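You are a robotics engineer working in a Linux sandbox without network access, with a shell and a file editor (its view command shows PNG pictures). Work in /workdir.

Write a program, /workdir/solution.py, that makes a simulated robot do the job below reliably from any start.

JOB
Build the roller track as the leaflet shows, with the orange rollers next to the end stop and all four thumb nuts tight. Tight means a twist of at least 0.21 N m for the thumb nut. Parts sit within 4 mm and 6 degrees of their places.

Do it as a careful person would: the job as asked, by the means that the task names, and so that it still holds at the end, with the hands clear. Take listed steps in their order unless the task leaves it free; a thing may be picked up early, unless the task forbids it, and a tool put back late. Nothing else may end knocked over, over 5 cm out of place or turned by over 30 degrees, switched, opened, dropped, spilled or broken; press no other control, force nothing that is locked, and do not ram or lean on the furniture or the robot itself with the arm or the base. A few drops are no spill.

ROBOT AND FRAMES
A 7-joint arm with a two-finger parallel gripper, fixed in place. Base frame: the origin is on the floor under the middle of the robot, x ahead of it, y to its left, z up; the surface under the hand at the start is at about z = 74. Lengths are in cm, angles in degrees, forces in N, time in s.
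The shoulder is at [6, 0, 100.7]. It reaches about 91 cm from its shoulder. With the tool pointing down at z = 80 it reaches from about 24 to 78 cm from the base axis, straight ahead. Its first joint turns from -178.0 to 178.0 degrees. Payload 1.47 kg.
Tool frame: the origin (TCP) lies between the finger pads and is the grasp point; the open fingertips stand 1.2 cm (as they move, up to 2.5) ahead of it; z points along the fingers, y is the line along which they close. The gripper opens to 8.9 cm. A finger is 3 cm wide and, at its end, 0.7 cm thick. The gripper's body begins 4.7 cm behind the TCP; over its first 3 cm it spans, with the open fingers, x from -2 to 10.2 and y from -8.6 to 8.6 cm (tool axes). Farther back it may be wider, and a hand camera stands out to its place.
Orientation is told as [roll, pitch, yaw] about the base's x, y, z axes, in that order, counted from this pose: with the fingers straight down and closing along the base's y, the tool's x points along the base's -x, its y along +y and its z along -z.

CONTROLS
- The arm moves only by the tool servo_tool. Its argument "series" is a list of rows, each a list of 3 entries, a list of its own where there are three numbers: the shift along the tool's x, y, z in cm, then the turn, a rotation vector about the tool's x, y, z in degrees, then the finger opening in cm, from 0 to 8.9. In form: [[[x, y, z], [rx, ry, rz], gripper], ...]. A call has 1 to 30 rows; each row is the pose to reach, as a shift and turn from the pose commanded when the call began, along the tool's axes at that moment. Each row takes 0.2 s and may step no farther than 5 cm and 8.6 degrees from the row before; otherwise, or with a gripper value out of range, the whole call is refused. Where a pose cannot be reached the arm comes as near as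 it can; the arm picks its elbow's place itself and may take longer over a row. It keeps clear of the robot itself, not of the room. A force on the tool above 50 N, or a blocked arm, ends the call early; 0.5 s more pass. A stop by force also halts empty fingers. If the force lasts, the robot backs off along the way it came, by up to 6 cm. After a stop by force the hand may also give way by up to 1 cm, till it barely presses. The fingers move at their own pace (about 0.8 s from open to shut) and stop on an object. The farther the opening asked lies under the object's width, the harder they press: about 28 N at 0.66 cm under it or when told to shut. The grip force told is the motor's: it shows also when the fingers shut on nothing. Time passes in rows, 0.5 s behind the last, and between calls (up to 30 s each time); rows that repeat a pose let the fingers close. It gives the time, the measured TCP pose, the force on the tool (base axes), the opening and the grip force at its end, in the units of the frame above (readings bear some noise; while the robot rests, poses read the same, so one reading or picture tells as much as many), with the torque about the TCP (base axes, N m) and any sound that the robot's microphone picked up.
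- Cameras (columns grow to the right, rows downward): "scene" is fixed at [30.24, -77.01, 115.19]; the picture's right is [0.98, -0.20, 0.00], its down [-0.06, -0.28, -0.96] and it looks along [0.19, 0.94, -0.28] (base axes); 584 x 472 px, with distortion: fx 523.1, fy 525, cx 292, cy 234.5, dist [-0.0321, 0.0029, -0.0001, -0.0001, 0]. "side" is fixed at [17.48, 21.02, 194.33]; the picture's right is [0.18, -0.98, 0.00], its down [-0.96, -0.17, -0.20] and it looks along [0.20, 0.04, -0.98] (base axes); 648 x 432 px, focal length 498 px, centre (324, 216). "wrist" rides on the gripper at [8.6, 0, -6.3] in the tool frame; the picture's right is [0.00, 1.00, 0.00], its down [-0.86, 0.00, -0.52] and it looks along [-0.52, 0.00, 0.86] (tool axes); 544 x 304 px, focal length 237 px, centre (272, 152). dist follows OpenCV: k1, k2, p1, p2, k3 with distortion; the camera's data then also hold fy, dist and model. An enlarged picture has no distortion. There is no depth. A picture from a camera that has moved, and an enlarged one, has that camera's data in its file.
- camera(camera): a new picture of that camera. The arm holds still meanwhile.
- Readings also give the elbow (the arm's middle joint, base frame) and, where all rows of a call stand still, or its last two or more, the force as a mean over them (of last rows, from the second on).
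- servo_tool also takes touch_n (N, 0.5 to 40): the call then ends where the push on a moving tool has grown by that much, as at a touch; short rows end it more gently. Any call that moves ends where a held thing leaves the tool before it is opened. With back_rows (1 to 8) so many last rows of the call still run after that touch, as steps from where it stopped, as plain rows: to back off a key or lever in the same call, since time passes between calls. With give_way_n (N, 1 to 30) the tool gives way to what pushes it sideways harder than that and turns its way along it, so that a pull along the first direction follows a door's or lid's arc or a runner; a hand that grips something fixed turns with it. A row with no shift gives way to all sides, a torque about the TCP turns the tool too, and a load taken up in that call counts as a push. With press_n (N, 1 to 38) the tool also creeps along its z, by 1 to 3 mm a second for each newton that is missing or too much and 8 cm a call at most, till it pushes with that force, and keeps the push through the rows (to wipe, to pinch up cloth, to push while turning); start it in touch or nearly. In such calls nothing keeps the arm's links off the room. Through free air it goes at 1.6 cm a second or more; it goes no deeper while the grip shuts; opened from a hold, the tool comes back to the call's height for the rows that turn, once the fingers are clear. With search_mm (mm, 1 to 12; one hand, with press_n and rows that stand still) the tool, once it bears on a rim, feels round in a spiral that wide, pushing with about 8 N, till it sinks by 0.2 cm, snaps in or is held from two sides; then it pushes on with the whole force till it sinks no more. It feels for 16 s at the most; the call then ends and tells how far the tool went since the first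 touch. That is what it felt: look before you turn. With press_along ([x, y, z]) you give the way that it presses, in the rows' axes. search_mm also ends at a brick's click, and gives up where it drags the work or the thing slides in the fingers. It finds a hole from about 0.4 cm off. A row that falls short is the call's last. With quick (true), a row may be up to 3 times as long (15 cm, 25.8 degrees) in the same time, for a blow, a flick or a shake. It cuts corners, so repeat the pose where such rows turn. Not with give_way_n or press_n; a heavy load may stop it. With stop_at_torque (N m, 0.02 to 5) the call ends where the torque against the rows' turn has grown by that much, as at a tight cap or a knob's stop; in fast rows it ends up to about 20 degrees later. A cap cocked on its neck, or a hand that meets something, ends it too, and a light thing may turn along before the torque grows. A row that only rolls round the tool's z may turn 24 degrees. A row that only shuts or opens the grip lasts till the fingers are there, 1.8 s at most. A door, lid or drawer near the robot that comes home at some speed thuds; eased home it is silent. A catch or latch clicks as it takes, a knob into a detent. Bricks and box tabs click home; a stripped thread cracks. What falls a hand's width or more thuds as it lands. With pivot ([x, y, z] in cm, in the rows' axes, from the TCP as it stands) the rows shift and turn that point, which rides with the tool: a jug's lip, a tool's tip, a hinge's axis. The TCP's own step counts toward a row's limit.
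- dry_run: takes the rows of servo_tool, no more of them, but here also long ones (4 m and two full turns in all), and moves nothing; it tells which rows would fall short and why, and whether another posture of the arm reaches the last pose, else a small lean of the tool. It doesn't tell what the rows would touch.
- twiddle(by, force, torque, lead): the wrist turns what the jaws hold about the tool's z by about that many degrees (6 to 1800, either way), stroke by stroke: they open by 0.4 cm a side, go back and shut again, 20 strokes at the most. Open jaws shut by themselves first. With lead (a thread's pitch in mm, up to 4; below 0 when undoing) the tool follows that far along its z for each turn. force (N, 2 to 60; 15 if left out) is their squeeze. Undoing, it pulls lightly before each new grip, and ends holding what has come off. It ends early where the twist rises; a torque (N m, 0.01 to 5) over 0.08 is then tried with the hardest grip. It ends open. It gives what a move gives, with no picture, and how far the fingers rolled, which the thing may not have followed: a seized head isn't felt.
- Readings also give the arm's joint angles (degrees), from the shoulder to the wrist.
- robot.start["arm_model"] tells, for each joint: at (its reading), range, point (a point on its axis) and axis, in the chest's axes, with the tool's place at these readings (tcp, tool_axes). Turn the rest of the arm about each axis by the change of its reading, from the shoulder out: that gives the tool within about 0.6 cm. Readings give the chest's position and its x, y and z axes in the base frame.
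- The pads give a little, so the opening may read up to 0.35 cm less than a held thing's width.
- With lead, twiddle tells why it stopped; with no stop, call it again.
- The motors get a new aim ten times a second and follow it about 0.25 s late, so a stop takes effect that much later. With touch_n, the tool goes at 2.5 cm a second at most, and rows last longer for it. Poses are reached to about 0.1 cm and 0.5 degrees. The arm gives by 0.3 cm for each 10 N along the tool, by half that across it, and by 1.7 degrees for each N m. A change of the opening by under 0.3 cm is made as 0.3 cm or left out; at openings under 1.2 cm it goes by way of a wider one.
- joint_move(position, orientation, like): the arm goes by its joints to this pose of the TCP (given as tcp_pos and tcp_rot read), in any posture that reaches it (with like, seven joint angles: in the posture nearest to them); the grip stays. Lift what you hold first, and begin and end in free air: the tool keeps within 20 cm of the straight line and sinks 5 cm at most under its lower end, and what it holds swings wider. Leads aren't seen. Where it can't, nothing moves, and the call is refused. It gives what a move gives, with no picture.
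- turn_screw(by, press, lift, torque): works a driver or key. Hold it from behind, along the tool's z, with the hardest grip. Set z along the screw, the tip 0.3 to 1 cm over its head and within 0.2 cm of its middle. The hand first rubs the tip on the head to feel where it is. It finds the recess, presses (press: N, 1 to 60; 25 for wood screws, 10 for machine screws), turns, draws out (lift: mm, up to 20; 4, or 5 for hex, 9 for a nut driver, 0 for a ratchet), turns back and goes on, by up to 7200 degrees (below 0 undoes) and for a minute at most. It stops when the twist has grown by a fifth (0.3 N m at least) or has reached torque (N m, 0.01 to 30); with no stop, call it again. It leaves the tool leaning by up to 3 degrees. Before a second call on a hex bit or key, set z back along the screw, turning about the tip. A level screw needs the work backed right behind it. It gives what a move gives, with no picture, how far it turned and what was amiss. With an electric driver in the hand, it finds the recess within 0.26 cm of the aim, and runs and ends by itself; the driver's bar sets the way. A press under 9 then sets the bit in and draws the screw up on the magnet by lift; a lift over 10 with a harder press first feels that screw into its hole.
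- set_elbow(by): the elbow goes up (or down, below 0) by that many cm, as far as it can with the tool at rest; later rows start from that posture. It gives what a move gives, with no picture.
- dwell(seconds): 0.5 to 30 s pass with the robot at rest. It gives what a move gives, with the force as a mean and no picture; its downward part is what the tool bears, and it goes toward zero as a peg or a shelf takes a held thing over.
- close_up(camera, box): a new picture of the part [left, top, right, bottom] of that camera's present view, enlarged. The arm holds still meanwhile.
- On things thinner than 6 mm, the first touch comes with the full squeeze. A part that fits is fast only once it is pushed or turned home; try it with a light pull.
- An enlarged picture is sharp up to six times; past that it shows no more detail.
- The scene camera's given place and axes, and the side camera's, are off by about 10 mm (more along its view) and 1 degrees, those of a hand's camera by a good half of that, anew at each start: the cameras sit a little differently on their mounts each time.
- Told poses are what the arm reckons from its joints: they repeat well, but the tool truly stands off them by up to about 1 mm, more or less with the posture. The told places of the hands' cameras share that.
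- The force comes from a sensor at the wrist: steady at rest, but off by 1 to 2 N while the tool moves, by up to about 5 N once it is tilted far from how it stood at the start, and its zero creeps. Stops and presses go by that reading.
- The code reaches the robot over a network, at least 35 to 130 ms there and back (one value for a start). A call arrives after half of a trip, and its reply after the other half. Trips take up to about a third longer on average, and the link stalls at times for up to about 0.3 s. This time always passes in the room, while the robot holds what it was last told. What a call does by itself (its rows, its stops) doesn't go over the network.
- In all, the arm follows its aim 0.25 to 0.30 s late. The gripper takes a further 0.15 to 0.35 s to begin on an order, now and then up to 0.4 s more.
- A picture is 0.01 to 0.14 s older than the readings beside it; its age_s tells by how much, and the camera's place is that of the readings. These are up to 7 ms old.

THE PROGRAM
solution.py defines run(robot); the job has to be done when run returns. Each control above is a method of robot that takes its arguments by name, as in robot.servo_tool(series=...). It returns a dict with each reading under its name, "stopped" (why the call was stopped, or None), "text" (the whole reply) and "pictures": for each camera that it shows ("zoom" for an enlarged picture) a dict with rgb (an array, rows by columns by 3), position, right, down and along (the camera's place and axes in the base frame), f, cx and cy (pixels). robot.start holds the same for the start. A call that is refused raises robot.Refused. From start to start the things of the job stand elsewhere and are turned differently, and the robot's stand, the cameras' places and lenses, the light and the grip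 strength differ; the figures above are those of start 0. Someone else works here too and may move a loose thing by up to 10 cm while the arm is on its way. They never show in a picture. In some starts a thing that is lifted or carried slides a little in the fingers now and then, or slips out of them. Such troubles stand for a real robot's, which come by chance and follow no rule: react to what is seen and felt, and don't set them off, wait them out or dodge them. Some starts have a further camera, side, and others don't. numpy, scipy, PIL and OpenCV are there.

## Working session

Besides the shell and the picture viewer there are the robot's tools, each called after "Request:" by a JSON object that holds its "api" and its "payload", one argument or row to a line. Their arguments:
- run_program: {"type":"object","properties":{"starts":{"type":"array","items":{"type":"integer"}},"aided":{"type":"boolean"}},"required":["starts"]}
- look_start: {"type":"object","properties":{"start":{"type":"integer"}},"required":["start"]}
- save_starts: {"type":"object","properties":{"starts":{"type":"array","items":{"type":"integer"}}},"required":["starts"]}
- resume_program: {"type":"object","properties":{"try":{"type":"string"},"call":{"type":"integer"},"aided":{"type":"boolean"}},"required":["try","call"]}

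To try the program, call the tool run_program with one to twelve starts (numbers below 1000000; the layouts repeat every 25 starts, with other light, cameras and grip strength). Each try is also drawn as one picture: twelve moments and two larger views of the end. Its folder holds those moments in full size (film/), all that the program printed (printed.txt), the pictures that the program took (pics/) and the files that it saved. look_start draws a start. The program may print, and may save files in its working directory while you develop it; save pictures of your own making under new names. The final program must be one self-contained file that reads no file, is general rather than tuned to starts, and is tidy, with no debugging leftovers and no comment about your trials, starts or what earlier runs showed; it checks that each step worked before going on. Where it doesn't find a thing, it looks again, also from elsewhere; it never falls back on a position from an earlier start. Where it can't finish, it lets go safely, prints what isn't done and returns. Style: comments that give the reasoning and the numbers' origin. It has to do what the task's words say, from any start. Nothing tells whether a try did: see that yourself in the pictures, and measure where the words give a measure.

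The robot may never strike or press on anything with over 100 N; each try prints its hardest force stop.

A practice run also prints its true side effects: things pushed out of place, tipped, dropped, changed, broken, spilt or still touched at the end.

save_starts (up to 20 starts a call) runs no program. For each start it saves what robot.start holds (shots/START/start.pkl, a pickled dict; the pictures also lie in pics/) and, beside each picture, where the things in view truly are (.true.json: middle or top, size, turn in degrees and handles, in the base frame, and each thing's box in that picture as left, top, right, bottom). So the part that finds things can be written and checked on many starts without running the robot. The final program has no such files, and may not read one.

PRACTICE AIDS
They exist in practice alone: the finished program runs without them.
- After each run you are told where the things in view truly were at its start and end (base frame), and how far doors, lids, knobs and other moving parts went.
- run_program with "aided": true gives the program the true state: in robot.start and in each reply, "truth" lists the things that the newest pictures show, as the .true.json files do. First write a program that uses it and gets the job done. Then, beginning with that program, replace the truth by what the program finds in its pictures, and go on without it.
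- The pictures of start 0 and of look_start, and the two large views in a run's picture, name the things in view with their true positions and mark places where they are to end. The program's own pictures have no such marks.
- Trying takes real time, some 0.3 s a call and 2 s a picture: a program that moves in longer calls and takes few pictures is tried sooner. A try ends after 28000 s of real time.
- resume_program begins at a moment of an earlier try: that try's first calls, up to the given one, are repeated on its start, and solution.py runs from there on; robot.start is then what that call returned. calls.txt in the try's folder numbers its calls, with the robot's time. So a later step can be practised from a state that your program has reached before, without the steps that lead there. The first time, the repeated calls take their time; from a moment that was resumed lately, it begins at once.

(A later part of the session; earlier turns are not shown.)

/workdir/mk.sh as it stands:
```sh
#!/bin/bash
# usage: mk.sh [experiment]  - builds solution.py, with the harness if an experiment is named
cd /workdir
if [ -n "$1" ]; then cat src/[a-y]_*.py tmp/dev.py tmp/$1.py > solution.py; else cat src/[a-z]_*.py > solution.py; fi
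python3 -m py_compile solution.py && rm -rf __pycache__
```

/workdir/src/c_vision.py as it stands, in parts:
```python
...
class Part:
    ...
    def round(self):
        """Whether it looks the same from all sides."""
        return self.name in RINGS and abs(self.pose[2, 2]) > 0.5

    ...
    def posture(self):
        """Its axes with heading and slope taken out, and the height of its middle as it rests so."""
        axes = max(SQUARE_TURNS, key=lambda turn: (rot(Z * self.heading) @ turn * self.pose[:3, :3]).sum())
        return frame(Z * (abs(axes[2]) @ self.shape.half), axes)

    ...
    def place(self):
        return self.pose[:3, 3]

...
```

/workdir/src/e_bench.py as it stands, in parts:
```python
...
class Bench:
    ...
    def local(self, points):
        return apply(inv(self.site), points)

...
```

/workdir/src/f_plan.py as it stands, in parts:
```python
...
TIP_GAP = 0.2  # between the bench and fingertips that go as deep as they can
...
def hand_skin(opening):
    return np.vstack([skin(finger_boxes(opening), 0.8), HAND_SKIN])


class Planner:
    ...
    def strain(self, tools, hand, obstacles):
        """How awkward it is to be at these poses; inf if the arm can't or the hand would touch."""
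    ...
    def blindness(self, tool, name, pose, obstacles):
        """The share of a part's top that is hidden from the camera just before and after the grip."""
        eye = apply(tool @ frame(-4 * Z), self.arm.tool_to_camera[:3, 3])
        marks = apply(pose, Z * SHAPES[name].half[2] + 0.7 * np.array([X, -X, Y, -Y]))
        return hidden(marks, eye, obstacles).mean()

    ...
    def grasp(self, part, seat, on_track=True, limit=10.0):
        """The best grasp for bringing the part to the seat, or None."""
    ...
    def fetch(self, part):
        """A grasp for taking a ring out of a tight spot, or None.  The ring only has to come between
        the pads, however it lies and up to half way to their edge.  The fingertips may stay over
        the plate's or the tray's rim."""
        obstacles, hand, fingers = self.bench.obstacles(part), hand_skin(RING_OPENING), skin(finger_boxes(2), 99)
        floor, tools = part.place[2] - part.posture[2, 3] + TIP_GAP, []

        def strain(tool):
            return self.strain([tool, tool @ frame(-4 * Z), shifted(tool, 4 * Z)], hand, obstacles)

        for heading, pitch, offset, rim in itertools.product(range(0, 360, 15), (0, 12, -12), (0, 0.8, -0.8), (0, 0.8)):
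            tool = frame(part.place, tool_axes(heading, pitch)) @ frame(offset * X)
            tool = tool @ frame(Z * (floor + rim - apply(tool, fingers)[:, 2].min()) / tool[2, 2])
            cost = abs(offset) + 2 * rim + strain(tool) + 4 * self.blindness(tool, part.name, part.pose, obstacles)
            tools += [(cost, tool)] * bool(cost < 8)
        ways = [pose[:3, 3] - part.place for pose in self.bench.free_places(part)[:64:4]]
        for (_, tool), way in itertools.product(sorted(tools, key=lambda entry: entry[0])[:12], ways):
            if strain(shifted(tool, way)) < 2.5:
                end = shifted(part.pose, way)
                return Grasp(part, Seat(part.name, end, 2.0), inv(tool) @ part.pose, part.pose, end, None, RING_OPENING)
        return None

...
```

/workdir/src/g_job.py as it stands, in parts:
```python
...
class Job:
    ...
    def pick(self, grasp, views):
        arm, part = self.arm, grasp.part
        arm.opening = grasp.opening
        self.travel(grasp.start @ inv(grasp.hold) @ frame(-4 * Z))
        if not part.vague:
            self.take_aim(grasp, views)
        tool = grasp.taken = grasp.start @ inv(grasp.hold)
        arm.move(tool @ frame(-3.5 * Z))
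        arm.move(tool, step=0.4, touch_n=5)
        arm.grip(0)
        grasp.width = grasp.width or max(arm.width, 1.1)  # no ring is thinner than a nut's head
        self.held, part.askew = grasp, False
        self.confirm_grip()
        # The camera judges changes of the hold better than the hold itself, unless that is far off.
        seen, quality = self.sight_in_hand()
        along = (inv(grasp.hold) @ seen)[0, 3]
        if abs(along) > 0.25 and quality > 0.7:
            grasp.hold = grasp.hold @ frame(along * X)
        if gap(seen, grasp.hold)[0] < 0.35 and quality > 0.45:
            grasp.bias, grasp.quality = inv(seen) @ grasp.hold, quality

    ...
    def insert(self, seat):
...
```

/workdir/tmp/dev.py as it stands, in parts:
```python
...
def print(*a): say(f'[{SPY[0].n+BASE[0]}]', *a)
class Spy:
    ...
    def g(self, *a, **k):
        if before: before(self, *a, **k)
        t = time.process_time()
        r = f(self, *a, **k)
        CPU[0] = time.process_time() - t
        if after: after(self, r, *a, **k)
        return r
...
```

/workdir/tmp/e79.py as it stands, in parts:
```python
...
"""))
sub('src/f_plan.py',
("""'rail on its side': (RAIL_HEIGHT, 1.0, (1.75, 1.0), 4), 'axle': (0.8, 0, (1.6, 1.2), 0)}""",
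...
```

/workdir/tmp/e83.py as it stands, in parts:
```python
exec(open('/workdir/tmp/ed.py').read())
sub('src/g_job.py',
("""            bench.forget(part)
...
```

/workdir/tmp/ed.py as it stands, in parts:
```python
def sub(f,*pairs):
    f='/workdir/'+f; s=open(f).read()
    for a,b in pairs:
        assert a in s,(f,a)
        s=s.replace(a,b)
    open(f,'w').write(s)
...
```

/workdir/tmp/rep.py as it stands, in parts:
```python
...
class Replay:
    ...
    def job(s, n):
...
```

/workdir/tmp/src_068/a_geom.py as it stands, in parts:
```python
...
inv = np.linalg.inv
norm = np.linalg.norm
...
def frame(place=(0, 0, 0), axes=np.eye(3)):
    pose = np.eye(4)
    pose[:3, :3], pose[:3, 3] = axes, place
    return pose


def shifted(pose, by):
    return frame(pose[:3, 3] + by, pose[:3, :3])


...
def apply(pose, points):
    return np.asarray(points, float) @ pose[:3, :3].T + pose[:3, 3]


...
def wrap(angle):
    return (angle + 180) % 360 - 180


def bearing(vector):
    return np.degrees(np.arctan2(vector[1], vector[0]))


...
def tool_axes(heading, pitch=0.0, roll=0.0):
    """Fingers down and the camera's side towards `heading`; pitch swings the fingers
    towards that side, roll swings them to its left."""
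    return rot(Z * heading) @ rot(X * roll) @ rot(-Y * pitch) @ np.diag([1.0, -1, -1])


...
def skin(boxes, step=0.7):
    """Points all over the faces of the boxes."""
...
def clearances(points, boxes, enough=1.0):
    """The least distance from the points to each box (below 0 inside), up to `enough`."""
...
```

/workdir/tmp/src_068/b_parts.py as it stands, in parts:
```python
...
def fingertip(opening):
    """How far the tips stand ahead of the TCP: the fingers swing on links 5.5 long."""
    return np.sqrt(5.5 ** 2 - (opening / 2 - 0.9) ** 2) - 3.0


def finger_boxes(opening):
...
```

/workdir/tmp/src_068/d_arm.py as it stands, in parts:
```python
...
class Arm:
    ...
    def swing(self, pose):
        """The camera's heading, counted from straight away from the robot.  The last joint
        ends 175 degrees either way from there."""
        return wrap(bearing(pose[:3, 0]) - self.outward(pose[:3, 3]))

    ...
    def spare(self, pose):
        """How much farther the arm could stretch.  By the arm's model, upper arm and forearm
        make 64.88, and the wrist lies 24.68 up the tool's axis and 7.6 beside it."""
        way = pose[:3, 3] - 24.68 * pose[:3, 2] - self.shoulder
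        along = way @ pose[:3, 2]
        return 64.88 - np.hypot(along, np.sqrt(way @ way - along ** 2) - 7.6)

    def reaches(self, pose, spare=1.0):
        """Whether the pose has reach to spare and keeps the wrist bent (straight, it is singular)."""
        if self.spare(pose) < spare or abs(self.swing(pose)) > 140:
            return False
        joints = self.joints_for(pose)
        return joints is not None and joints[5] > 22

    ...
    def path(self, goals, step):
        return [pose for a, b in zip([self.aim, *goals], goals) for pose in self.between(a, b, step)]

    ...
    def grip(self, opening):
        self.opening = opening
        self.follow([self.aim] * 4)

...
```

Request:
{"api": "resume_program", "payload": {
  "try": "068_start275",
  "call": 768,
  "aided": true
}}

```text
start 275: the program ran to its end; ended at 1524 s after 88 calls; force stops 0; side effects: none; picture: runs/070_start275/film.png
truly, at the start (base frame, cm): slotted side rail middle [22.8, 70.9, 75.8], turned 40.0 degrees; guide bar middle [25.1, 54.0, 74.8], turned 46.0 degrees; slotted side rail middle [26.9, 48.7, 75.8], turned 47.0 degrees; guide bar middle [22.5, 60.8, 74.8], turned 44.0 degrees; steel roller middle [69.9, -10.3, 76.2], turned 0.0 degrees; steel roller middle [74.0, -0.3, 76.2], turned 0.0 degrees; steel roller middle [76.1, 4.6, 76.2], turned 0.0 degrees; steel roller middle [80.2, 14.6, 76.2], turned 0.0 degrees; brake roller middle [71.9, -5.3, 76.2], turned 0.0 degrees; brake roller middle [78.1, 9.6, 76.2], turned 0.0 degrees; spacer sleeve middle [20.8, 28.8, 75.5], turned -58.0 degrees; spacer sleeve middle [37.2, 15.3, 75.5], turned -129.0 degrees; spacer sleeve middle [34.8, 25.6, 75.5], turned 39.0 degrees; spacer sleeve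 middle [54.3, 6.1, 75.5], turned -62.0 degrees; end stop middle [47.7, 7.7, 77.1], turned -44.0 degrees; thumb nut middle [20.0, 34.0, 74.8], turned 136.0 degrees
truly, at the end (base frame, cm): slotted side rail middle [45.2, 25.5, 76.6], turned -45.0 degrees; guide bar middle [57.3, 37.5, 82.2], turned -45.0 degrees; slotted side rail middle [57.3, 37.5, 76.6], turned -45.0 degrees; guide bar middle [45.2, 25.4, 82.2], turned -45.0 degrees; steel roller middle [43.1, 39.7, 77.5], turned -45.0 degrees; steel roller middle [46.4, 36.4, 77.5], turned -45.0 degrees; steel roller middle [49.6, 33.2, 77.5], turned -45.0 degrees; steel roller middle [53.0, 30.0, 77.5], turned -45.0 degrees; brake roller middle [56.1, 26.6, 77.5], turned -45.0 degrees; brake roller middle [59.3, 23.3, 77.5], turned -45.0 degrees; spacer sleeve middle [34.6, 36.1, 79.9], turned -131.0 degrees; spacer sleeve middle [67.9, 26.9, 79.9], turned -98.0 degrees; spacer sleeve middle [46.7, 48.1, 79.9], turned 25.0 degrees; spacer sleeve middle [55.8, 14.9, 79.9], turned -174.0 degrees; end stop middle [61.8, 20.8, 77.9], turned -45.0 degrees; thumb nut middle [34.6, 36.1, 84.5], turned -74.0 degrees
[774] Trouble: the nut is not where it was
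  FETCH nut True [ 33.43 -14.17   0.68] [-28.    -8.     0.68] cpu2.1
IN nut
```

```bash
cd /workdir; cat tmp/lib.py | head -30; cat > tmp/t_fetch.py <<'E'
exec(open('/workdir/tmp/rep.py').read())
r = Replay('069_start286'); job = r.job(686); b = job.bench; P = job.planner
for p in b.parts:
    if not p.fitted: print(p.name, b.local(p.place))
part = Part('nut', b.plate @ frame((5.98, -11.15, 0.0)))
b.parts = [p for p in b.parts if p.fitted or norm(p.place - part.place) > 1] + [part]
obstacles, fingers = b.obstacles(part), skin(finger_boxes(2), 99)
floor = part.place[2] - part.posture[2, 3] + TIP_GAP
for opening in (4.2, 3.7):
  hand = hand_skin(opening); res = []
  for heading, pitch, offset, rim in itertools.product(range(0, 360, 15), (0, 12, -12, 24, -24), (0, 0.8, -0.8, 1.2, -1.2), (0, 0.8)):
    tool = frame(part.place, tool_axes(heading, pitch)) @ frame(offset * X)
    tool = tool @ frame(Z * (floor + rim - apply(tool, fingers)[:, 2].min()) / tool[2, 2])
    room = min(clearances(apply(t, hand), obstacles).min() for t in [tool, tool @ frame(-4 * Z), shifted(tool, 4 * Z)])
    res.append((round(room, 2), wrap(heading - bearing(b.plate[:3, 0])).round(), pitch, offset, rim, round(P.strain([tool, tool @ frame(-4 * Z), shifted(tool, 4 * Z)], hand, obstacles), 2)))
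  print(opening, *sorted(res, reverse=True)[:12], sep='\n')
E
python3 tmp/t_fetch.py
```

```text
import pickle,sys,time,glob,json,os
sys.path.insert(0,'/workdir/tmp'); from show import grid
for f in sorted(glob.glob('/workdir/src/[a-y]_*.py')): exec(open(f).read())
np.set_printoptions(suppress=True,precision=2,linewidth=170)
def unpack(d):
    v=View.__new__(View); v.__dict__.update(d); v.rgb=v.rgb.astype(np.float32); return v
NAMES={'slotted side rail':'rail','guide bar':'bar','steel roller':'steel roller','brake roller':'orange roller','spacer sleeve':'sleeve','end stop':'end stop','thumb nut':'nut'}
class Fake:
    def __init__(s,i): s.start=pickle.load(open(f'/workdir/shots/{i}/start.pkl','rb'))
def survey(i):
    f=sorted(glob.glob(f'/workdir/runs/*_start{i}/survey.pkl'))[-1]
    s=pickle.load(open(f,'rb')); s['views']=[unpack(d) for d in s['views']]; return s
nut [-26.9   10.23   0.68]
nut [  5.98 -11.14   0.  ]
4.2
(np.float64(1.0), np.float64(105.0), 24, -1.2, 0.8, inf)
(np.float64(1.0), np.float64(90.0), 24, -0.8, 0.8, inf)
(np.float64(1.0), np.float64(90.0), 24, -1.2, 0.8, inf)
(np.float64(1.0), np.float64(90.0), 12, -0.8, 0.8, inf)
(np.float64(1.0), np.float64(90.0), 12, -1.2, 0.8, inf)
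(np.float64(1.0), np.float64(75.0), 24, -1.2, 0.8, inf)
(np.float64(1.0), np.float64(-75.0), -24, 1.2, 0.8, inf)
(np.float64(1.0), np.float64(-90.0), -12, 1.2, 0.8, inf)
(np.float64(1.0), np.float64(-90.0), -12, 0.8, 0.8, inf)
(np.float64(1.0), np.float64(-90.0), -24, 1.2, 0.8, inf)
(np.float64(1.0), np.float64(-90.0), -24, 0.8, 0.8, inf)
(np.float64(1.0), np.float64(-105.0), -24, 1.2, 0.8, inf)
3.7
(np.float64(1.0), np.float64(105.0), 24, -1.2, 0.8, inf)
(np.float64(1.0), np.float64(90.0), 24, -0.8, 0.8, inf)
(np.float64(1.0), np.float64(90.0), 24, -1.2, 0.8, inf)
(np.float64(1.0), np.float64(90.0), 12, -0.8, 0.8, inf)
(np.float64(1.0), np.float64(90.0), 12, -1.2, 0.8, inf)
(np.float64(1.0), np.float64(75.0), 24, -1.2, 0.8, inf)
(np.float64(1.0), np.float64(-75.0), -24, 1.2, 0.8, inf)
(np.float64(1.0), np.float64(-90.0), -12, 1.2, 0.8, inf)
(np.float64(1.0), np.float64(-90.0), -12, 0.8, 0.8, inf)
(np.float64(1.0), np.float64(-90.0), -24, 1.2, 0.8, inf)
(np.float64(1.0), np.float64(-90.0), -24, 0.8, 0.8, inf)
(np.float64(1.0), np.float64(-105.0), -24, 1.2, 0.8, inf)
```

```bash
cd /workdir; cat >> tmp/t_fetch.py <<'E'
print(part.place, job.arm.shoulder, norm((part.place-job.arm.shoulder)[:2]))
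hand = hand_skin(4.2); res = []
for heading, pitch, offset, rim in itertools.product(range(0, 360, 15), (0, 6, -6, 12, -12, 24, -24), (0, 0.8, -0.8, 1.2, -1.2), (0, 0.8)):
    tool = frame(part.place, tool_axes(heading, pitch)) @ frame(offset * X)
    tool = tool @ frame(Z * (floor + rim - apply(tool, fingers)[:, 2].min()) / tool[2, 2])
    T = [tool, tool @ frame(-4 * Z), shifted(tool, 4 * Z)]
    room = min(clearances(apply(t, hand), obstacles).min() for t in T)
    if room > -0.3: res.append((float(round(room, 2)), float(wrap(heading - bearing(b.plate[:3, 0])).round()), pitch, offset, rim, round(P.strain(T, hand, obstacles), 2), job.arm.reaches(tool, 0.3), round(job.arm.swing(tool)), round(job.arm.spare(shifted(tool, 10*Z)), 1), P.blindness(tool, 'nut', part.pose, obstacles)))
for x in sorted(res, key=lambda x: (x[5], -x[0]))[:50]: print(x)
E
python3 tmp/t_fetch.py | tail -52
```

```text
(np.float64(1.0), np.float64(-105.0), -24, 1.2, 0.8, inf)
[ 47.35 -19.98  74.83] [  6.     0.01 100.7 ] 45.92912826662513
(0.86, 90.0, 6, -1.2, 0.8, np.float64(0.0), np.True_, 27, np.float64(28.5), np.float64(1.0))
(0.46, 90.0, 6, -0.8, 0.8, np.float64(0.08), np.True_, 26, np.float64(28.2), np.float64(1.0))
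(0.42, 120.0, 24, -1.2, 0.8, np.float64(0.23), np.True_, 59, np.float64(31.1), np.float64(0.0))
(0.33, 90.0, 6, -0.8, 0, np.float64(0.79), np.True_, 26, np.float64(28.3), np.float64(1.0))
(0.42, -60.0, -24, 1.2, 0.8, np.float64(0.95), np.True_, -121, np.float64(31.1), np.float64(0.0))
(0.18, 120.0, 24, -1.2, 0, np.float64(1.19), np.True_, 58, np.float64(31.2), np.float64(0.0))
(0.18, -60.0, -24, 1.2, 0, np.float64(1.91), np.True_, -122, np.float64(31.2), np.float64(0.0))
(1.0, 90.0, 12, -0.8, 0.8, inf, np.False_, 27, np.float64(30.8), np.float64(1.0))
(1.0, 90.0, 12, -1.2, 0.8, inf, np.False_, 27, np.float64(31.1), np.float64(1.0))
(1.0, 90.0, 24, -0.8, 0.8, inf, np.False_, 27, np.float64(35.9), np.float64(0.0))
(1.0, 90.0, 24, -1.2, 0.8, inf, np.False_, 27, np.float64(36.2), np.float64(0.0))
(1.0, 105.0, 24, -1.2, 0.8, inf, np.False_, 43, np.float64(34.0), np.float64(0.0))
(1.0, -105.0, -24, 1.2, 0.8, inf, False, -169, np.float64(37.5), np.float64(0.0))
(1.0, -90.0, -12, 0.8, 0.8, inf, False, -153, np.float64(30.8), np.float64(0.0))
(1.0, -90.0, -12, 1.2, 0.8, inf, False, -153, np.float64(31.1), np.float64(0.0))
(1.0, -90.0, -24, 0.8, 0.8, inf, False, -153, np.float64(35.9), np.float64(0.0))
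(1.0, -90.0, -24, 1.2, 0.8, inf, False, -153, np.float64(36.2), np.float64(0.0))
(1.0, -75.0, -24, 1.2, 0.8, inf, np.False_, -137, np.float64(34.0), np.float64(0.0))
(1.0, 75.0, 24, -1.2, 0.8, inf, np.False_, 11, np.float64(37.5), np.float64(0.0))
(0.86, -90.0, -6, 1.2, 0.8, inf, False, -153, np.float64(28.5), np.float64(0.0))
(0.78, -105.0, -24, 0.8, 0.8, inf, False, -169, np.float64(37.1), np.float64(0.0))
(0.78, 75.0, 24, -0.8, 0.8, inf, np.False_, 11, np.float64(37.1), np.float64(0.0))
(0.77, 105.0, 24, -0.8, 0.8, inf, np.False_, 43, np.float64(33.7), np.float64(0.0))
(0.77, -75.0, -24, 0.8, 0.8, inf, np.False_, -137, np.float64(33.7), np.float64(0.0))
(0.62, 90.0, 24, 0, 0.8, inf, np.False_, 27, np.float64(35.2), np.float64(0.0))
(0.62, -90.0, -24, 0, 0.8, inf, False, -153, np.float64(35.2), np.float64(0.0))
(0.46, -90.0, -6, 0.8, 0.8, inf, False, -154, np.float64(28.2), np.float64(0.0))
(0.42, -120.0, -24, 1.2, 0.8, inf, False, 176, np.float64(37.8), np.float64(0.0))
(0.42, 60.0, 24, -1.2, 0.8, inf, np.False_, -4, np.float64(37.8), np.float64(0.0))
(0.4, -105.0, -12, 1.2, 0.8, inf, False, -169, np.float64(31.8), np.float64(0.0))
(0.4, 75.0, 12, -1.2, 0.8, inf, np.False_, 11, np.float64(31.8), np.float64(1.0))
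(0.39, 105.0, 12, -1.2, 0.8, inf, np.False_, 42, np.float64(30.0), np.float64(1.0))
(0.39, -75.0, -12, 1.2, 0.8, inf, np.False_, -138, np.float64(30.0), np.float64(0.0))
(0.33, 90.0, 6, -1.2, 0, inf, np.False_, 27, np.float64(28.7), np.float64(1.0))
(0.33, 90.0, 12, -0.8, 0, inf, np.False_, 27, np.float64(30.9), np.float64(1.0))
(0.33, 90.0, 12, -1.2, 0, inf, np.False_, 27, np.float64(31.2), np.float64(1.0))
(0.33, -90.0, -6, 0.8, 0, inf, False, -154, np.float64(28.3), np.float64(0.0))
(0.33, -90.0, -6, 1.2, 0, inf, False, -153, np.float64(28.7), np.float64(0.0))
(0.33, -90.0, -12, 0.8, 0, inf, False, -153, np.float64(30.9), np.float64(0.0))
(0.33, -90.0, -12, 1.2, 0, inf, False, -153, np.float64(31.2), np.float64(0.0))
(0.32, 90.0, 24, -0.8, 0, inf, np.False_, 27, np.float64(35.8), np.float64(0.0))
(0.32, 90.0, 24, -1.2, 0, inf, np.False_, 27, np.float64(36.1), np.float64(0.0))
(0.32, 105.0, 24, -0.8, 0, inf, np.False_, 42, np.float64(33.7), np.float64(0.0))
(0.32, 105.0, 24, -1.2, 0, inf, np.False_, 43, np.float64(34.0), np.float64(0.0))
(0.32, -105.0, -24, 0.8, 0, inf, False, -169, np.float64(36.9), np.float64(0.0))
(0.32, -105.0, -24, 1.2, 0, inf, False, -169, np.float64(37.4), np.float64(0.0))
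(0.32, -90.0, -24, 0.8, 0, inf, False, -153, np.float64(35.8), np.float64(0.0))
(0.32, -90.0, -24, 1.2, 0, inf, False, -153, np.float64(36.1), np.float64(0.0))
(0.32, -75.0, -24, 0.8, 0, inf, np.False_, -138, np.float64(33.7), np.float64(0.0))
(0.32, -75.0, -24, 1.2, 0, inf, np.False_, -137, np.float64(34.0), np.float64(0.0))
```

```bash
cd /workdir; cat tmp/ed.py; python3 - <<'E'
import sys; sys.path.insert(0,'/workdir/tmp')
from ed import sub
sub('src/f_plan.py',
("""        the pads, however it lies and up to half way to their edge.  The fingertips may stay over
        the plate's or the tray's rim.\"\"\"""",
"""        the pads, however it lies, its middle 0.4 or more inside their edge.  The fingertips may stay
        over the plate's or the tray's rim.\"\"\""""),
("""        for heading, pitch, offset, rim in itertools.product(range(0, 360, 15), (0, 12, -12), (0, 0.8, -0.8), (0, 0.8)):
""",
"""        for heading, pitch, offset, rim in itertools.product(range(0, 360, 15), range(-24, 25, 6),
                                                             np.linspace(-1.2, 1.2, 5), (0, 0.8)):
"""),
("""            cost = abs(offset) + 2 * rim + strain(tool) + 4 * self.blindness(tool, part.name, part.pose, obstacles)
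""",
"""            cost = (abs(pitch) / 20 + abs(offset) + 2 * rim + strain(tool)
                    + 4 * self.blindness(tool, part.name, part.pose, obstacles))
"""))
E
echo /workdir/runs/068_start286/state_679.pkl > tmp/x8.cfg; ./mk.sh x8; cat >> tmp/t_fetch.py <<'E'
t=time.time(); g = P.fetch(part); print(time.time()-t, g and (b.local(g.end[:3,3]), inv(g.hold)[:3], ))
E
python3 tmp/t_fetch.py | tail -4
```

```text
def sub(f,*pairs):
    f='/workdir/'+f; s=open(f).read()
    for a,b in pairs:
        assert a in s,(f,a)
        s=s.replace(a,b)
    open(f,'w').write(s)
def between(f,a,b,new):
    f='/workdir/'+f; s=open(f).read(); i=s.index(a); j=s.index(b,i) if b else len(s)
    open(f,'w').write(s[:i]+new+s[j:])
(0.32, -75.0, -24, 1.2, 0, inf, np.False_, -137, np.float64(34.0), np.float64(0.0))
6.404728412628174 (array([ 24., -20.,   0.]), array([[-0.46,  0.87, -0.2 ,  1.18],
       [ 0.79,  0.5 ,  0.35, -2.04],
       [ 0.41, -0.  , -0.91,  2.33]]))
```

```bash
cd /workdir; python3 - <<'E'
import sys; sys.path.insert(0,'/workdir/tmp')
from ed import sub
sub('src/f_plan.py',
("""        the pads, however it lies, its middle 0.4 or more inside their edge.  The fingertips may stay
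        over the plate's or the tray's rim.\"\"\"""",
"""        the pads, however it lies, so the camera need not see the grip.  Its middle is to be 0.4 inside
        their edge and its top 0.5 inside their tips, which may stay over the plate's or the tray's rim.\"\"\""""),
("""        floor, tools = part.place[2] - part.posture[2, 3] + TIP_GAP, []
""",
"""        floor, top, tools = part.place[2] - part.posture[2, 3] + TIP_GAP, part.place + part.posture[:3, 3], []
"""),
("""            cost = (abs(pitch) / 20 + abs(offset) + 2 * rim + strain(tool)
                    + 4 * self.blindness(tool, part.name, part.pose, obstacles))
            tools += [(cost, tool)] * bool(cost < 8)
""",
"""            if apply(inv(tool), top)[2] < fingertip(2) - 0.5:
                cost = abs(pitch) / 20 + abs(offset) + 2 * rim + strain(tool)
                tools += [(cost, tool)] * bool(cost < 8)
"""))
sub('src/g_job.py', ("""        if not part.vague:
            self.take_aim""", """        if grasp.width is not None:
            self.take_aim"""))
E
./mk.sh x8; python3 tmp/t_fetch.py | tail -4
```

```text
(0.32, -75.0, -24, 1.2, 0, inf, np.False_, -137, np.float64(34.0), np.float64(0.0))
2.9022440910339355 (array([ 24., -20.,   0.]), array([[-0.  ,  1.  , -0.  ,  0.  ],
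       [ 0.99,  0.  ,  0.1 , -0.82],
       [ 0.1 ,  0.  , -0.99,  2.05]]))
```

Request:
{"api": "resume_program", "payload": {
  "try": "068_start286",
  "call": 679,
  "aided": true
}}

```text
start 286: the program ran to its end; ended at 1556 s after 125 calls; force stops 0; side effects: none; picture: runs/071_start286/film.png
truly, at the start (base frame, cm): slotted side rail middle [55.1, 8.0, 75.8], turned -3.0 degrees; guide bar middle [51.8, 20.1, 74.8], turned 0.0 degrees; slotted side rail middle [59.5, 14.6, 75.8], turned 6.0 degrees; guide bar middle [61.8, 29.7, 74.8], turned 173.0 degrees; steel roller middle [45.3, -45.3, 76.2], turned 0.0 degrees; steel roller middle [55.6, -48.7, 76.2], turned 0.0 degrees; steel roller middle [60.7, -50.3, 76.2], turned 0.0 degrees; steel roller middle [71.0, -53.7, 76.2], turned 0.0 degrees; brake roller middle [50.4, -47.0, 76.2], turned 0.0 degrees; brake roller middle [65.8, -52.0, 76.2], turned 0.0 degrees; spacer sleeve middle [36.4, -19.9, 75.5], turned 122.0 degrees; spacer sleeve middle [37.6, -14.7, 75.5], turned -85.0 degrees; spacer sleeve middle [60.3, -34.7, 75.5], turned 44.0 degrees; spacer sleeve middle [33.7, -38.1, 75.5], turned 56.0 degrees; end stop middle [37.3, -31.9, 77.1], turned -86.0 degrees; thumb nut middle [42.8, -2.2, 74.8], turned 21.0 degrees
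truly, at the end (base frame, cm): slotted side rail middle [67.0, -14.0, 76.6], turned -90.0 degrees; guide bar middle [67.0, -14.0, 82.2], turned -90.0 degrees; slotted side rail middle [50.0, -14.0, 76.6], turned -90.0 degrees; guide bar middle [50.0, -14.1, 82.2], turned 90.0 degrees; steel roller middle [58.6, -2.5, 77.5], turned -90.0 degrees; steel roller middle [58.6, -7.1, 77.5], turned -90.0 degrees; steel roller middle [58.6, -11.7, 77.5], turned -90.0 degrees; steel roller middle [58.5, -16.3, 77.5], turned -90.0 degrees; brake roller middle [58.5, -20.9, 77.5], turned -90.0 degrees; brake roller middle [58.5, -25.5, 77.5], turned -90.0 degrees; spacer sleeve middle [67.0, -29.0, 79.9], turned -151.0 degrees; spacer sleeve middle [50.0, -29.0, 79.9], turned -133.0 degrees; spacer sleeve middle [67.1, 1.0, 79.9], turned 106.0 degrees; spacer sleeve middle [50.1, 1.0, 79.9], turned 135.0 degrees; end stop middle [58.5, -29.1, 77.9], turned -90.0 degrees; thumb nut middle [50.0, -29.0, 84.5], turned 37.0 degrees
  FETCH nut False [  6.   -11.13   0.  ] None cpu3.6
[684] Trouble: the nut cannot be gripped as its place needs
  FETCH nut False [  5.99 -11.16   0.  ] [ 24. -20.   0.] cpu3.1
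IN nut
  FETCH nut False [-26.95  10.23   0.68] [ 24.   -20.     0.68] cpu6.0
IN nut
```

```bash
cd /workdir; rm -rf tmp/src_071; cp -r src tmp/src_071; ./mk.sh x0; cat tmp/x0.py; cat tmp/sum.py
```

```text
def run(robot):
    guarded(fresh(robot).run)
import re,glob,sys
import numpy as np
for f in sorted(glob.glob(f'/workdir/runs/{sys.argv[1]}_*/log.txt')):
    L=open(f).read().split('\n'); name=f.split('/')[-2]
    tq=[(float(m[1]),float(m[2])) for l in L if (m:=re.match(r'TRACK .*q([\d.]+) max([\d.]+)',l))]
    ok=[t for t in tq if t[0]>0.4]
    n=lambda s: sum(s in l for l in L)
    print(name,'track',len(tq),'low',len(tq)-len(ok),'wide',n('TRACK wide'),'moved',n('MOVED'),'maxnoise',np.sort([t[1] for t in ok])[-3:],'search',n('search_mm'),'tight',n('TIGHT'),'elbow',n('set_e'),'joint',n('joint'))
    for l in L:
        if (m:=re.match(r'INSPECT (.*?) \[(.*?)\] \[(.*?)\] q([\d.]+)',l)):
            d=np.array(m[2].split(),float); r=np.array(m[3].split(),float)
            if np.linalg.norm(d)>0.27 or abs(r).max()>2.5 or float(m[4])<0.5: print('    ',l[:150])
        if (m:=re.match(r'MEASURE (.*?) fitted \[(.*?)\] \[(.*?)\] q([\d.]+)',l)):
            d=np.array(m[2].split(),float)
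            if np.linalg.norm(d)>0.3 or float(m[4])<0.55: print('    ',l[:150])
```

Request:
{"api": "run_program", "payload": {
  "starts": [303,304,305,307,309,311,313,314],
  "aided": true
}}

```text
start 303: the program ran to its end; ended at 2651 s after 1165 calls; force stops 0; side effects: none; picture: runs/072_start303/film.png
truly, at the start (base frame, cm): slotted side rail middle [71.2, 29.6, 75.8], turned -1.0 degrees; guide bar middle [64.0, 40.4, 74.8], turned 0.0 degrees; slotted side rail middle [75.9, 34.7, 75.8], turned -179.0 degrees; guide bar middle [68.5, 51.9, 74.8], turned 28.0 degrees; steel roller middle [56.9, -33.2, 76.2], turned 0.0 degrees; steel roller middle [67.6, -31.7, 76.2], turned 0.0 degrees; steel roller middle [73.0, -31.0, 76.2], turned 0.0 degrees; steel roller middle [83.7, -29.5, 76.2], turned 0.0 degrees; brake roller middle [62.3, -32.4, 76.2], turned 0.0 degrees; brake roller middle [78.4, -30.2, 76.2], turned 0.0 degrees; spacer sleeve middle [48.1, -3.0, 75.5], turned -176.0 degrees; spacer sleeve middle [61.7, -15.6, 75.5], turned 156.0 degrees; spacer sleeve middle [59.9, 23.7, 75.5], turned 38.0 degrees; spacer sleeve middle [68.4, -14.5, 75.5], turned -103.0 degrees; end stop middle [55.3, -11.1, 77.1], turned 11.0 degrees; thumb nut middle [51.8, 23.1, 74.8], turned 15.0 degrees
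truly, at the end (base frame, cm): slotted side rail middle [82.1, 6.0, 76.6], turned 90.0 degrees; guide bar middle [82.0, 5.9, 82.2], turned -90.0 degrees; slotted side rail middle [65.1, 6.0, 76.6], turned -90.0 degrees; guide bar middle [65.1, 6.0, 82.2], turned 90.0 degrees; steel roller middle [73.6, 17.5, 77.5], turned -90.0 degrees; steel roller middle [73.7, 12.9, 77.5], turned -90.0 degrees; steel roller middle [73.5, 8.3, 77.5], turned -90.0 degrees; steel roller middle [73.6, 3.7, 77.5], turned -90.0 degrees; brake roller middle [73.5, -0.9, 77.5], turned -90.0 degrees; brake roller middle [73.5, -5.5, 77.5], turned -90.0 degrees; spacer sleeve middle [65.1, 21.0, 79.9], turned -161.0 degrees; spacer sleeve middle [65.0, -9.0, 79.9], turned 142.0 degrees; spacer sleeve middle [82.0, 21.0, 79.9], turned 52.0 degrees; spacer sleeve middle [82.0, -9.0, 79.9], turned -149.0 degrees; end stop middle [73.6, -9.1, 77.9], turned 90.0 degrees; thumb nut middle [65.0, 21.0, 83.8], turned 35.0 degrees
[87] Trouble: the rail does not go in
[123] Trouble: the rail is not in the fingers
[445] Trouble: the bar does not go in
[484] Trouble: the bar does not go in
[576] ['heard: thud']
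[576] Trouble: stopped in row 14: the held thing left the tool; the commanded pose is now the measured one
FALLEN none cpu36 [(array([-33.8 ,  -5.77,   0.01]), 48.0, 0)]
[1165] The track is built; its nuts bear 0.40, 0.43, 0.40, 0.38 N m.

start 304: the program ran to its end; ended at 2164 s after 915 calls; force stops 0; side effects: none; picture: runs/072_start304/film.png
truly, at the start (base frame, cm): slotted side rail middle [60.7, 8.7, 75.8], turned 6.0 degrees; guide bar middle [62.6, 20.0, 74.8], turned 1.0 degrees; slotted side rail middle [70.5, 15.5, 75.8], turned 0.0 degrees; guide bar middle [63.8, 26.3, 74.8], turned -7.0 degrees; steel roller middle [49.4, -53.4, 76.2], turned 0.0 degrees; steel roller middle [60.1, -51.9, 76.2], turned 0.0 degrees; steel roller middle [65.4, -51.1, 76.2], turned 0.0 degrees; steel roller middle [76.1, -49.6, 76.2], turned 0.0 degrees; brake roller middle [54.7, -52.6, 76.2], turned 0.0 degrees; brake roller middle [70.8, -50.3, 76.2], turned 0.0 degrees; spacer sleeve middle [48.3, -10.5, 75.5], turned 86.0 degrees; spacer sleeve middle [42.4, -2.8, 75.5], turned 151.0 degrees; spacer sleeve middle [54.7, -3.2, 75.5], turned -63.0 degrees; spacer sleeve middle [53.0, -33.5, 75.5], turned 9.0 degrees; end stop middle [49.9, -27.1, 77.1], turned 75.0 degrees; thumb nut middle [47.9, 1.1, 74.8], turned 143.0 degrees
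truly, at the end (base frame, cm): slotted side rail middle [77.0, -14.0, 76.6], turned 90.0 degrees; guide bar middle [77.1, -14.0, 82.2], turned 90.0 degrees; slotted side rail middle [60.0, -14.0, 76.6], turned -90.0 degrees; guide bar middle [60.0, -14.1, 82.2], turned -90.0 degrees; steel roller middle [68.6, -2.5, 77.5], turned -90.0 degrees; steel roller middle [68.6, -7.1, 77.5], turned -90.0 degrees; steel roller middle [68.6, -11.7, 77.5], turned 90.0 degrees; steel roller middle [68.6, -16.3, 77.5], turned -90.0 degrees; brake roller middle [68.5, -20.9, 77.5], turned -90.0 degrees; brake roller middle [68.6, -25.5, 77.5], turned -90.0 degrees; spacer sleeve middle [60.1, 1.0, 79.9], turned 85.0 degrees; spacer sleeve middle [60.0, -29.0, 79.9], turned 142.0 degrees; spacer sleeve middle [77.0, 1.0, 79.9], turned -66.0 degrees; spacer sleeve middle [77.1, -29.0, 79.9], turned -5.0 degrees; end stop middle [68.5, -29.0, 77.9], turned 90.0 degrees; thumb nut middle [60.0, 1.0, 83.8], turned 160.0 degrees
[94] Trouble: the rail is no longer where it was
[915] The track is built; its nuts bear 0.45, 0.44, 0.53, 0.42 N m.

start 305: the program ran to its end; ended at 2049 s after 891 calls; force stops 0; side effects: none; picture: runs/072_start305/film.png
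truly, at the start (base frame, cm): slotted side rail middle [63.1, 14.7, 75.8], turned 178.0 degrees; guide bar middle [62.5, 40.1, 74.8], turned 172.0 degrees; slotted side rail middle [55.8, 20.2, 75.8], turned 1.0 degrees; guide bar middle [72.6, 29.0, 74.8], turned 0.0 degrees; steel roller middle [51.3, -37.6, 76.2], turned 0.0 degrees; steel roller middle [62.0, -39.0, 76.2], turned 0.0 degrees; steel roller middle [67.4, -39.7, 76.2], turned 0.0 degrees; steel roller middle [78.1, -41.2, 76.2], turned 0.0 degrees; brake roller middle [56.7, -38.3, 76.2], turned 0.0 degrees; brake roller middle [72.7, -40.5, 76.2], turned 0.0 degrees; spacer sleeve middle [51.4, 32.5, 75.5], turned 109.0 degrees; spacer sleeve middle [48.9, 8.5, 75.5], turned -21.0 degrees; spacer sleeve middle [42.7, -38.5, 75.5], turned 176.0 degrees; spacer sleeve middle [40.6, -19.0, 75.5], turned 94.0 degrees; end stop middle [45.5, -23.5, 77.1], turned 0.0 degrees; thumb nut middle [42.2, 9.6, 74.8], turned -162.0 degrees
truly, at the end (base frame, cm): slotted side rail middle [55.0, -9.0, 76.6], turned 90.0 degrees; guide bar middle [72.0, -9.0, 82.2], turned 90.0 degrees; slotted side rail middle [72.0, -8.9, 76.6], turned -90.0 degrees; guide bar middle [54.9, -8.9, 82.2], turned -90.0 degrees; steel roller middle [63.6, 2.6, 77.5], turned -90.0 degrees; steel roller middle [63.6, -2.1, 77.5], turned -89.0 degrees; steel roller middle [63.5, -6.6, 77.5], turned -90.0 degrees; steel roller middle [63.5, -11.2, 77.5], turned -90.0 degrees; brake roller middle [63.6, -15.8, 77.5], turned -90.0 degrees; brake roller middle [63.4, -20.5, 77.5], turned -90.0 degrees; spacer sleeve middle [55.0, 6.0, 79.9], turned 79.0 degrees; spacer sleeve middle [72.0, 6.0, 79.9], turned -32.0 degrees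; spacer sleeve middle [55.0, -24.0, 79.9], turned -154.0 degrees; spacer sleeve middle [72.0, -24.0, 79.9], turned 109.0 degrees; end stop middle [63.5, -24.0, 77.9], turned 90.0 degrees; thumb nut middle [55.0, -24.0, 83.8], turned 51.0 degrees
[891] The track is built; its nuts bear 0.45, 0.47, 0.46, 0.57 N m.

start 307: the program ran to its end; ended at 2028 s after 886 calls; force stops 0; side effects: none; picture: runs/072_start307/film.png
truly, at the start (base frame, cm): slotted side rail middle [18.0, 66.9, 75.8], turned 48.0 degrees; guide bar middle [25.6, 51.6, 74.8], turned 38.0 degrees; slotted side rail middle [27.2, 43.2, 75.8], turned 47.0 degrees; guide bar middle [25.7, 62.9, 74.8], turned 45.0 degrees; steel roller middle [67.8, -11.0, 76.2], turned 0.0 degrees; steel roller middle [72.7, -1.4, 76.2], turned 0.0 degrees; steel roller middle [75.2, 3.4, 76.2], turned 0.0 degrees; steel roller middle [80.2, 13.0, 76.2], turned 0.0 degrees; brake roller middle [70.3, -6.2, 76.2], turned 0.0 degrees; brake roller middle [77.7, 8.2, 76.2], turned 0.0 degrees; spacer sleeve middle [45.5, 14.6, 75.5], turned -28.0 degrees; spacer sleeve middle [29.5, 28.9, 75.5], turned -52.0 degrees; spacer sleeve middle [40.4, 21.6, 75.5], turned -167.0 degrees; spacer sleeve middle [64.0, 14.5, 75.5], turned -33.0 degrees; end stop middle [50.8, 5.0, 77.1], turned 63.0 degrees; thumb nut middle [28.7, 35.1, 74.8], turned -144.0 degrees
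truly, at the end (base frame, cm): slotted side rail middle [45.3, 25.5, 76.6], turned -45.0 degrees; guide bar middle [57.3, 37.4, 82.2], turned -45.0 degrees; slotted side rail middle [57.2, 37.6, 76.6], turned -45.0 degrees; guide bar middle [45.2, 25.5, 82.2], turned -45.0 degrees; steel roller middle [43.1, 39.7, 77.5], turned -45.0 degrees; steel roller middle [46.4, 36.5, 77.5], turned -45.0 degrees; steel roller middle [49.6, 33.1, 77.5], turned -45.0 degrees; steel roller middle [52.9, 29.9, 77.5], turned -45.0 degrees; brake roller middle [56.2, 26.7, 77.5], turned -45.0 degrees; brake roller middle [59.4, 23.4, 77.5], turned -45.0 degrees; spacer sleeve middle [55.9, 14.9, 79.9], turned -28.0 degrees; spacer sleeve middle [46.7, 48.1, 79.9], turned -37.0 degrees; spacer sleeve middle [34.6, 36.1, 79.9], turned -152.0 degrees; spacer sleeve middle [67.8, 26.9, 79.9], turned 11.0 degrees; end stop middle [61.9, 20.9, 77.9], turned 135.0 degrees; thumb nut middle [46.6, 48.1, 83.8], turned -101.0 degrees
[886] The track is built; its nuts bear 0.41, 0.37, 0.52, 0.60 N m.

start 309: the program ran to its end; ended at 2171 s after 1002 calls; force stops 0; side effects: none; picture: runs/072_start309/film.png
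truly, at the start (base frame, cm): slotted side rail middle [60.7, 12.1, 75.8], turned 1.0 degrees; guide bar middle [65.2, 43.5, 74.8], turned 13.0 degrees; slotted side rail middle [62.7, 19.6, 75.8], turned 0.0 degrees; guide bar middle [54.8, 32.6, 74.8], turned -179.0 degrees; steel roller middle [47.3, -43.0, 76.2], turned 0.0 degrees; steel roller middle [58.0, -42.5, 76.2], turned 0.0 degrees; steel roller middle [63.4, -42.2, 76.2], turned 0.0 degrees; steel roller middle [74.2, -41.7, 76.2], turned 0.0 degrees; brake roller middle [52.6, -42.8, 76.2], turned 0.0 degrees; brake roller middle [68.8, -41.9, 76.2], turned 0.0 degrees; spacer sleeve middle [46.1, -10.7, 75.5], turned -143.0 degrees; spacer sleeve middle [74.1, 26.4, 75.5], turned -170.0 degrees; spacer sleeve middle [58.1, -29.8, 75.5], turned 133.0 degrees; spacer sleeve middle [40.7, -6.0, 75.5], turned -50.0 degrees; end stop middle [43.8, -21.1, 77.1], turned -174.0 degrees; thumb nut middle [40.7, 13.2, 74.8], turned 167.0 degrees
truly, at the end (base frame, cm): slotted side rail middle [72.1, -9.1, 76.6], turned -90.0 degrees; guide bar middle [55.0, -9.1, 82.2], turned -90.0 degrees; slotted side rail middle [55.1, -9.1, 76.6], turned -90.0 degrees; guide bar middle [72.0, -9.1, 82.2], turned 90.0 degrees; steel roller middle [63.6, 2.4, 77.5], turned -90.0 degrees; steel roller middle [63.5, -2.1, 77.5], turned -90.0 degrees; steel roller middle [63.6, -6.7, 77.5], turned -90.0 degrees; steel roller middle [63.6, -11.3, 77.5], turned -90.0 degrees; brake roller middle [63.6, -15.9, 77.5], turned -90.0 degrees; brake roller middle [63.5, -20.6, 77.5], turned -90.0 degrees; spacer sleeve middle [55.0, 6.0, 79.9], turned -127.0 degrees; spacer sleeve middle [72.0, 6.0, 79.9], turned 174.0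 degrees; spacer sleeve middle [72.0, -24.0, 79.9], turned 178.0 degrees; spacer sleeve middle [55.0, -24.1, 79.9], turned -53.0 degrees; end stop middle [63.4, -24.0, 77.9], turned -90.0 degrees; thumb nut middle [55.0, -24.0, 83.8], turned 23.0 degrees
[309] Trouble: the sleeve is no longer where it was
[427] ['heard: thud']
[427] Trouble: stopped in row 10: the held thing left the tool; the commanded pose is now the measured one
[474] ['heard: thud']
[474] Trouble: stopped in row 7: the held thing left the tool; the commanded pose is now the measured one
[1002] The track is built; its nuts bear 0.45, 0.54, 0.38, 0.49 N m.

start 311: the program ran to its end; ended at 2176 s after 959 calls; force stops 0; side effects: none; picture: runs/072_start311/film.png
truly, at the start (base frame, cm): slotted side rail middle [55.1, 8.0, 75.8], turned -3.0 degrees; guide bar middle [51.8, 20.1, 74.8], turned 0.0 degrees; slotted side rail middle [59.5, 14.6, 75.8], turned 6.0 degrees; guide bar middle [61.8, 29.8, 74.8], turned 173.0 degrees; steel roller middle [45.3, -45.3, 76.2], turned 0.0 degrees; steel roller middle [55.6, -48.6, 76.2], turned 0.0 degrees; steel roller middle [60.7, -50.3, 76.2], turned 0.0 degrees; steel roller middle [71.0, -53.6, 76.2], turned 0.0 degrees; brake roller middle [50.5, -47.0, 76.2], turned 0.0 degrees; brake roller middle [65.9, -52.0, 76.2], turned 0.0 degrees; spacer sleeve middle [36.4, -19.9, 75.5], turned 122.0 degrees; spacer sleeve middle [37.6, -14.7, 75.5], turned -85.0 degrees; spacer sleeve middle [60.3, -34.7, 75.5], turned 44.0 degrees; spacer sleeve middle [33.7, -38.1, 75.5], turned 56.0 degrees; end stop middle [37.3, -31.9, 77.1], turned -86.0 degrees; thumb nut middle [42.8, -2.2, 74.8], turned 21.0 degrees
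truly, at the end (base frame, cm): slotted side rail middle [66.9, -14.0, 76.6], turned -90.0 degrees; guide bar middle [67.0, -13.9, 82.2], turned -90.0 degrees; slotted side rail middle [49.9, -14.0, 76.6], turned -90.0 degrees; guide bar middle [49.9, -13.9, 82.2], turned 90.0 degrees; steel roller middle [58.4, -2.4, 77.5], turned -90.0 degrees; steel roller middle [58.4, -7.1, 77.5], turned -90.0 degrees; steel roller middle [58.3, -11.7, 77.5], turned -90.0 degrees; steel roller middle [58.5, -16.3, 77.5], turned -90.0 degrees; brake roller middle [58.4, -20.9, 77.5], turned -90.0 degrees; brake roller middle [58.4, -25.4, 77.5], turned -90.0 degrees; spacer sleeve middle [50.0, 1.0, 79.9], turned 153.0 degrees; spacer sleeve middle [67.0, 1.0, 79.9], turned -56.0 degrees; spacer sleeve middle [67.0, -29.0, 79.9], turned 90.0 degrees; spacer sleeve middle [50.0, -29.0, 79.9], turned 101.0 degrees; end stop middle [58.4, -29.0, 77.9], turned -90.0 degrees; thumb nut middle [67.0, 1.0, 83.8], turned 12.0 degrees
[741] ['heard: thud']
[741] Trouble: stopped in row 28: the held thing left the tool; the commanded pose is now the measured one
[959] The track is built; its nuts bear 0.46, 0.39, 0.45, 0.62 N m.

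start 313: the program ran to its end; ended at 2183 s after 975 calls; force stops 0; side effects: none; picture: runs/072_start313/film.png
truly, at the start (base frame, cm): slotted side rail middle [58.5, 19.4, 75.8], turned 1.0 degrees; guide bar middle [54.5, 30.6, 74.8], turned 5.0 degrees; slotted side rail middle [57.1, 24.7, 75.8], turned 3.0 degrees; guide bar middle [57.7, 39.9, 74.8], turned -13.0 degrees; steel roller middle [44.4, -47.0, 76.2], turned 0.0 degrees; steel roller middle [54.2, -42.3, 76.2], turned 0.0 degrees; steel roller middle [59.0, -40.0, 76.2], turned 0.0 degrees; steel roller middle [68.8, -35.4, 76.2], turned 0.0 degrees; brake roller middle [49.3, -44.6, 76.2], turned 0.0 degrees; brake roller middle [63.9, -37.7, 76.2], turned 0.0 degrees; spacer sleeve middle [42.5, 7.2, 75.5], turned -22.0 degrees; spacer sleeve middle [50.1, -2.7, 75.5], turned -83.0 degrees; spacer sleeve middle [39.2, 18.2, 75.5], turned 74.0 degrees; spacer sleeve middle [38.7, -24.5, 75.5], turned 113.0 degrees; end stop middle [45.1, -19.7, 77.1], turned -28.0 degrees; thumb nut middle [39.7, 14.0, 74.8], turned -3.0 degrees
truly, at the end (base frame, cm): slotted side rail middle [72.1, -3.9, 76.6], turned -90.0 degrees; guide bar middle [72.0, -4.0, 82.2], turned -90.0 degrees; slotted side rail middle [55.1, -4.0, 76.6], turned -90.0 degrees; guide bar middle [55.0, -3.9, 82.2], turned -90.0 degrees; steel roller middle [63.7, 7.5, 77.5], turned -90.0 degrees; steel roller middle [63.7, 3.0, 77.5], turned -90.0 degrees; steel roller middle [63.6, -1.6, 77.5], turned -90.0 degrees; steel roller middle [63.6, -6.3, 77.5], turned -90.0 degrees; brake roller middle [63.5, -10.9, 77.5], turned -90.0 degrees; brake roller middle [63.5, -15.4, 77.5], turned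 -90.0 degrees; spacer sleeve middle [55.0, 11.0, 79.9], turned -22.0 degrees; spacer sleeve middle [72.1, 11.0, 79.9], turned -68.0 degrees; spacer sleeve middle [55.0, -19.0, 79.9], turned -17.0 degrees; spacer sleeve middle [72.0, -19.0, 79.9], turned 128.0 degrees; end stop middle [63.5, -19.0, 77.9], turned -90.0 degrees; thumb nut middle [55.0, 11.0, 83.8], turned 18.0 degrees
[975] The track is built; its nuts bear 0.34, 0.38, 0.41, 0.36 N m.

start 314: the program ran to its end; ended at 1970 s after 861 calls; force stops 0; side effects: none; picture: runs/072_start314/film.png
truly, at the start (base frame, cm): slotted side rail middle [57.5, 23.5, 75.8], turned 0.0 degrees; guide bar middle [57.6, 34.1, 74.8], turned 0.0 degrees; slotted side rail middle [67.4, 30.0, 75.8], turned 0.0 degrees; guide bar middle [54.6, 45.7, 74.8], turned -157.0 degrees; steel roller middle [46.8, -32.1, 76.2], turned 0.0 degrees; steel roller middle [57.6, -32.0, 76.2], turned 0.0 degrees; steel roller middle [63.0, -32.0, 76.2], turned 0.0 degrees; steel roller middle [73.8, -31.9, 76.2], turned 0.0 degrees; brake roller middle [52.2, -32.0, 76.2], turned 0.0 degrees; brake roller middle [68.4, -31.9, 76.2], turned 0.0 degrees; spacer sleeve middle [47.2, 0.4, 75.5], turned -20.0 degrees; spacer sleeve middle [40.0, 8.8, 75.5], turned -11.0 degrees; spacer sleeve middle [64.4, -19.6, 75.5], turned -132.0 degrees; spacer sleeve middle [44.7, -13.5, 75.5], turned 1.0 degrees; end stop middle [49.4, -10.1, 77.1], turned -13.0 degrees; thumb nut middle [47.3, 16.2, 74.8], turned -142.0 degrees
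truly, at the end (base frame, cm): slotted side rail middle [72.0, 1.0, 76.6], turned 90.0 degrees; guide bar middle [72.0, 1.0, 82.2], turned 90.0 degrees; slotted side rail middle [55.0, 1.1, 76.6], turned 90.0 degrees; guide bar middle [55.0, 0.9, 82.2], turned -90.0 degrees; steel roller middle [63.6, 12.6, 77.5], turned -90.0 degrees; steel roller middle [63.6, 8.0, 77.5], turned -91.0 degrees; steel roller middle [63.6, 3.3, 77.5], turned -90.0 degrees; steel roller middle [63.6, -1.3, 77.5], turned -90.0 degrees; brake roller middle [63.5, -5.9, 77.5], turned -90.0 degrees; brake roller middle [63.5, -10.4, 77.5], turned -90.0 degrees; spacer sleeve middle [72.0, 16.0, 79.9], turned -6.0 degrees; spacer sleeve middle [55.0, 16.1, 79.9], turned 2.0 degrees; spacer sleeve middle [72.0, -14.1, 79.9], turned -85.0 degrees; spacer sleeve middle [54.9, -14.0, 79.9], turned 16.0 degrees; end stop middle [63.4, -14.0, 77.9], turned -90.0 degrees; thumb nut middle [72.0, 16.0, 83.8], turned -125.0 degrees
[861] The track is built; its nuts bear 0.40, 0.43, 0.40, 0.42 N m.
```

```bash
cd /workdir; ./mk.sh; awk 'length>120 {print FILENAME": "FNR}' solution.py; grep -n -i "truth\|pickle\|open(\|debug\|TODO\|start [0-9]\|trial" solution.py; python3 -m pyflakes solution.py 2>&1 | head; wc solution.py; python3 - <<'E'
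import ast,re
s=open('/workdir/solution.py').read(); t=ast.parse(s)
names=[n.name for n in ast.walk(t) if isinstance(n,(ast.FunctionDef,ast.ClassDef))]+[x.id for n in t.body if isinstance(n,ast.Assign) for tg in n.targets for x in ast.walk(tg) if isinstance(x,ast.Name)]
print([n for n in set(names) if len(re.findall(r'\b'+n+r'\b',s))<2])
E
```

```text
461:            trial = varied(first, axes, values @ free)
462:            return np.concatenate([m.misses(trial) for m in matches] + [0.03 * values])
478:        trial, mount = unpack(values)
479:        return np.concatenate([apply(told @ mount @ seen - trial, marks).ravel() for told, seen in sightings]
494:        trial = unpack(values)[0]
495:        return np.concatenate([m.misses(trial) for m in matches] + [0.03 * values[:6]])
python3.13: No module named pyflakes
  1950  12840 101318 solution.py
[]
```

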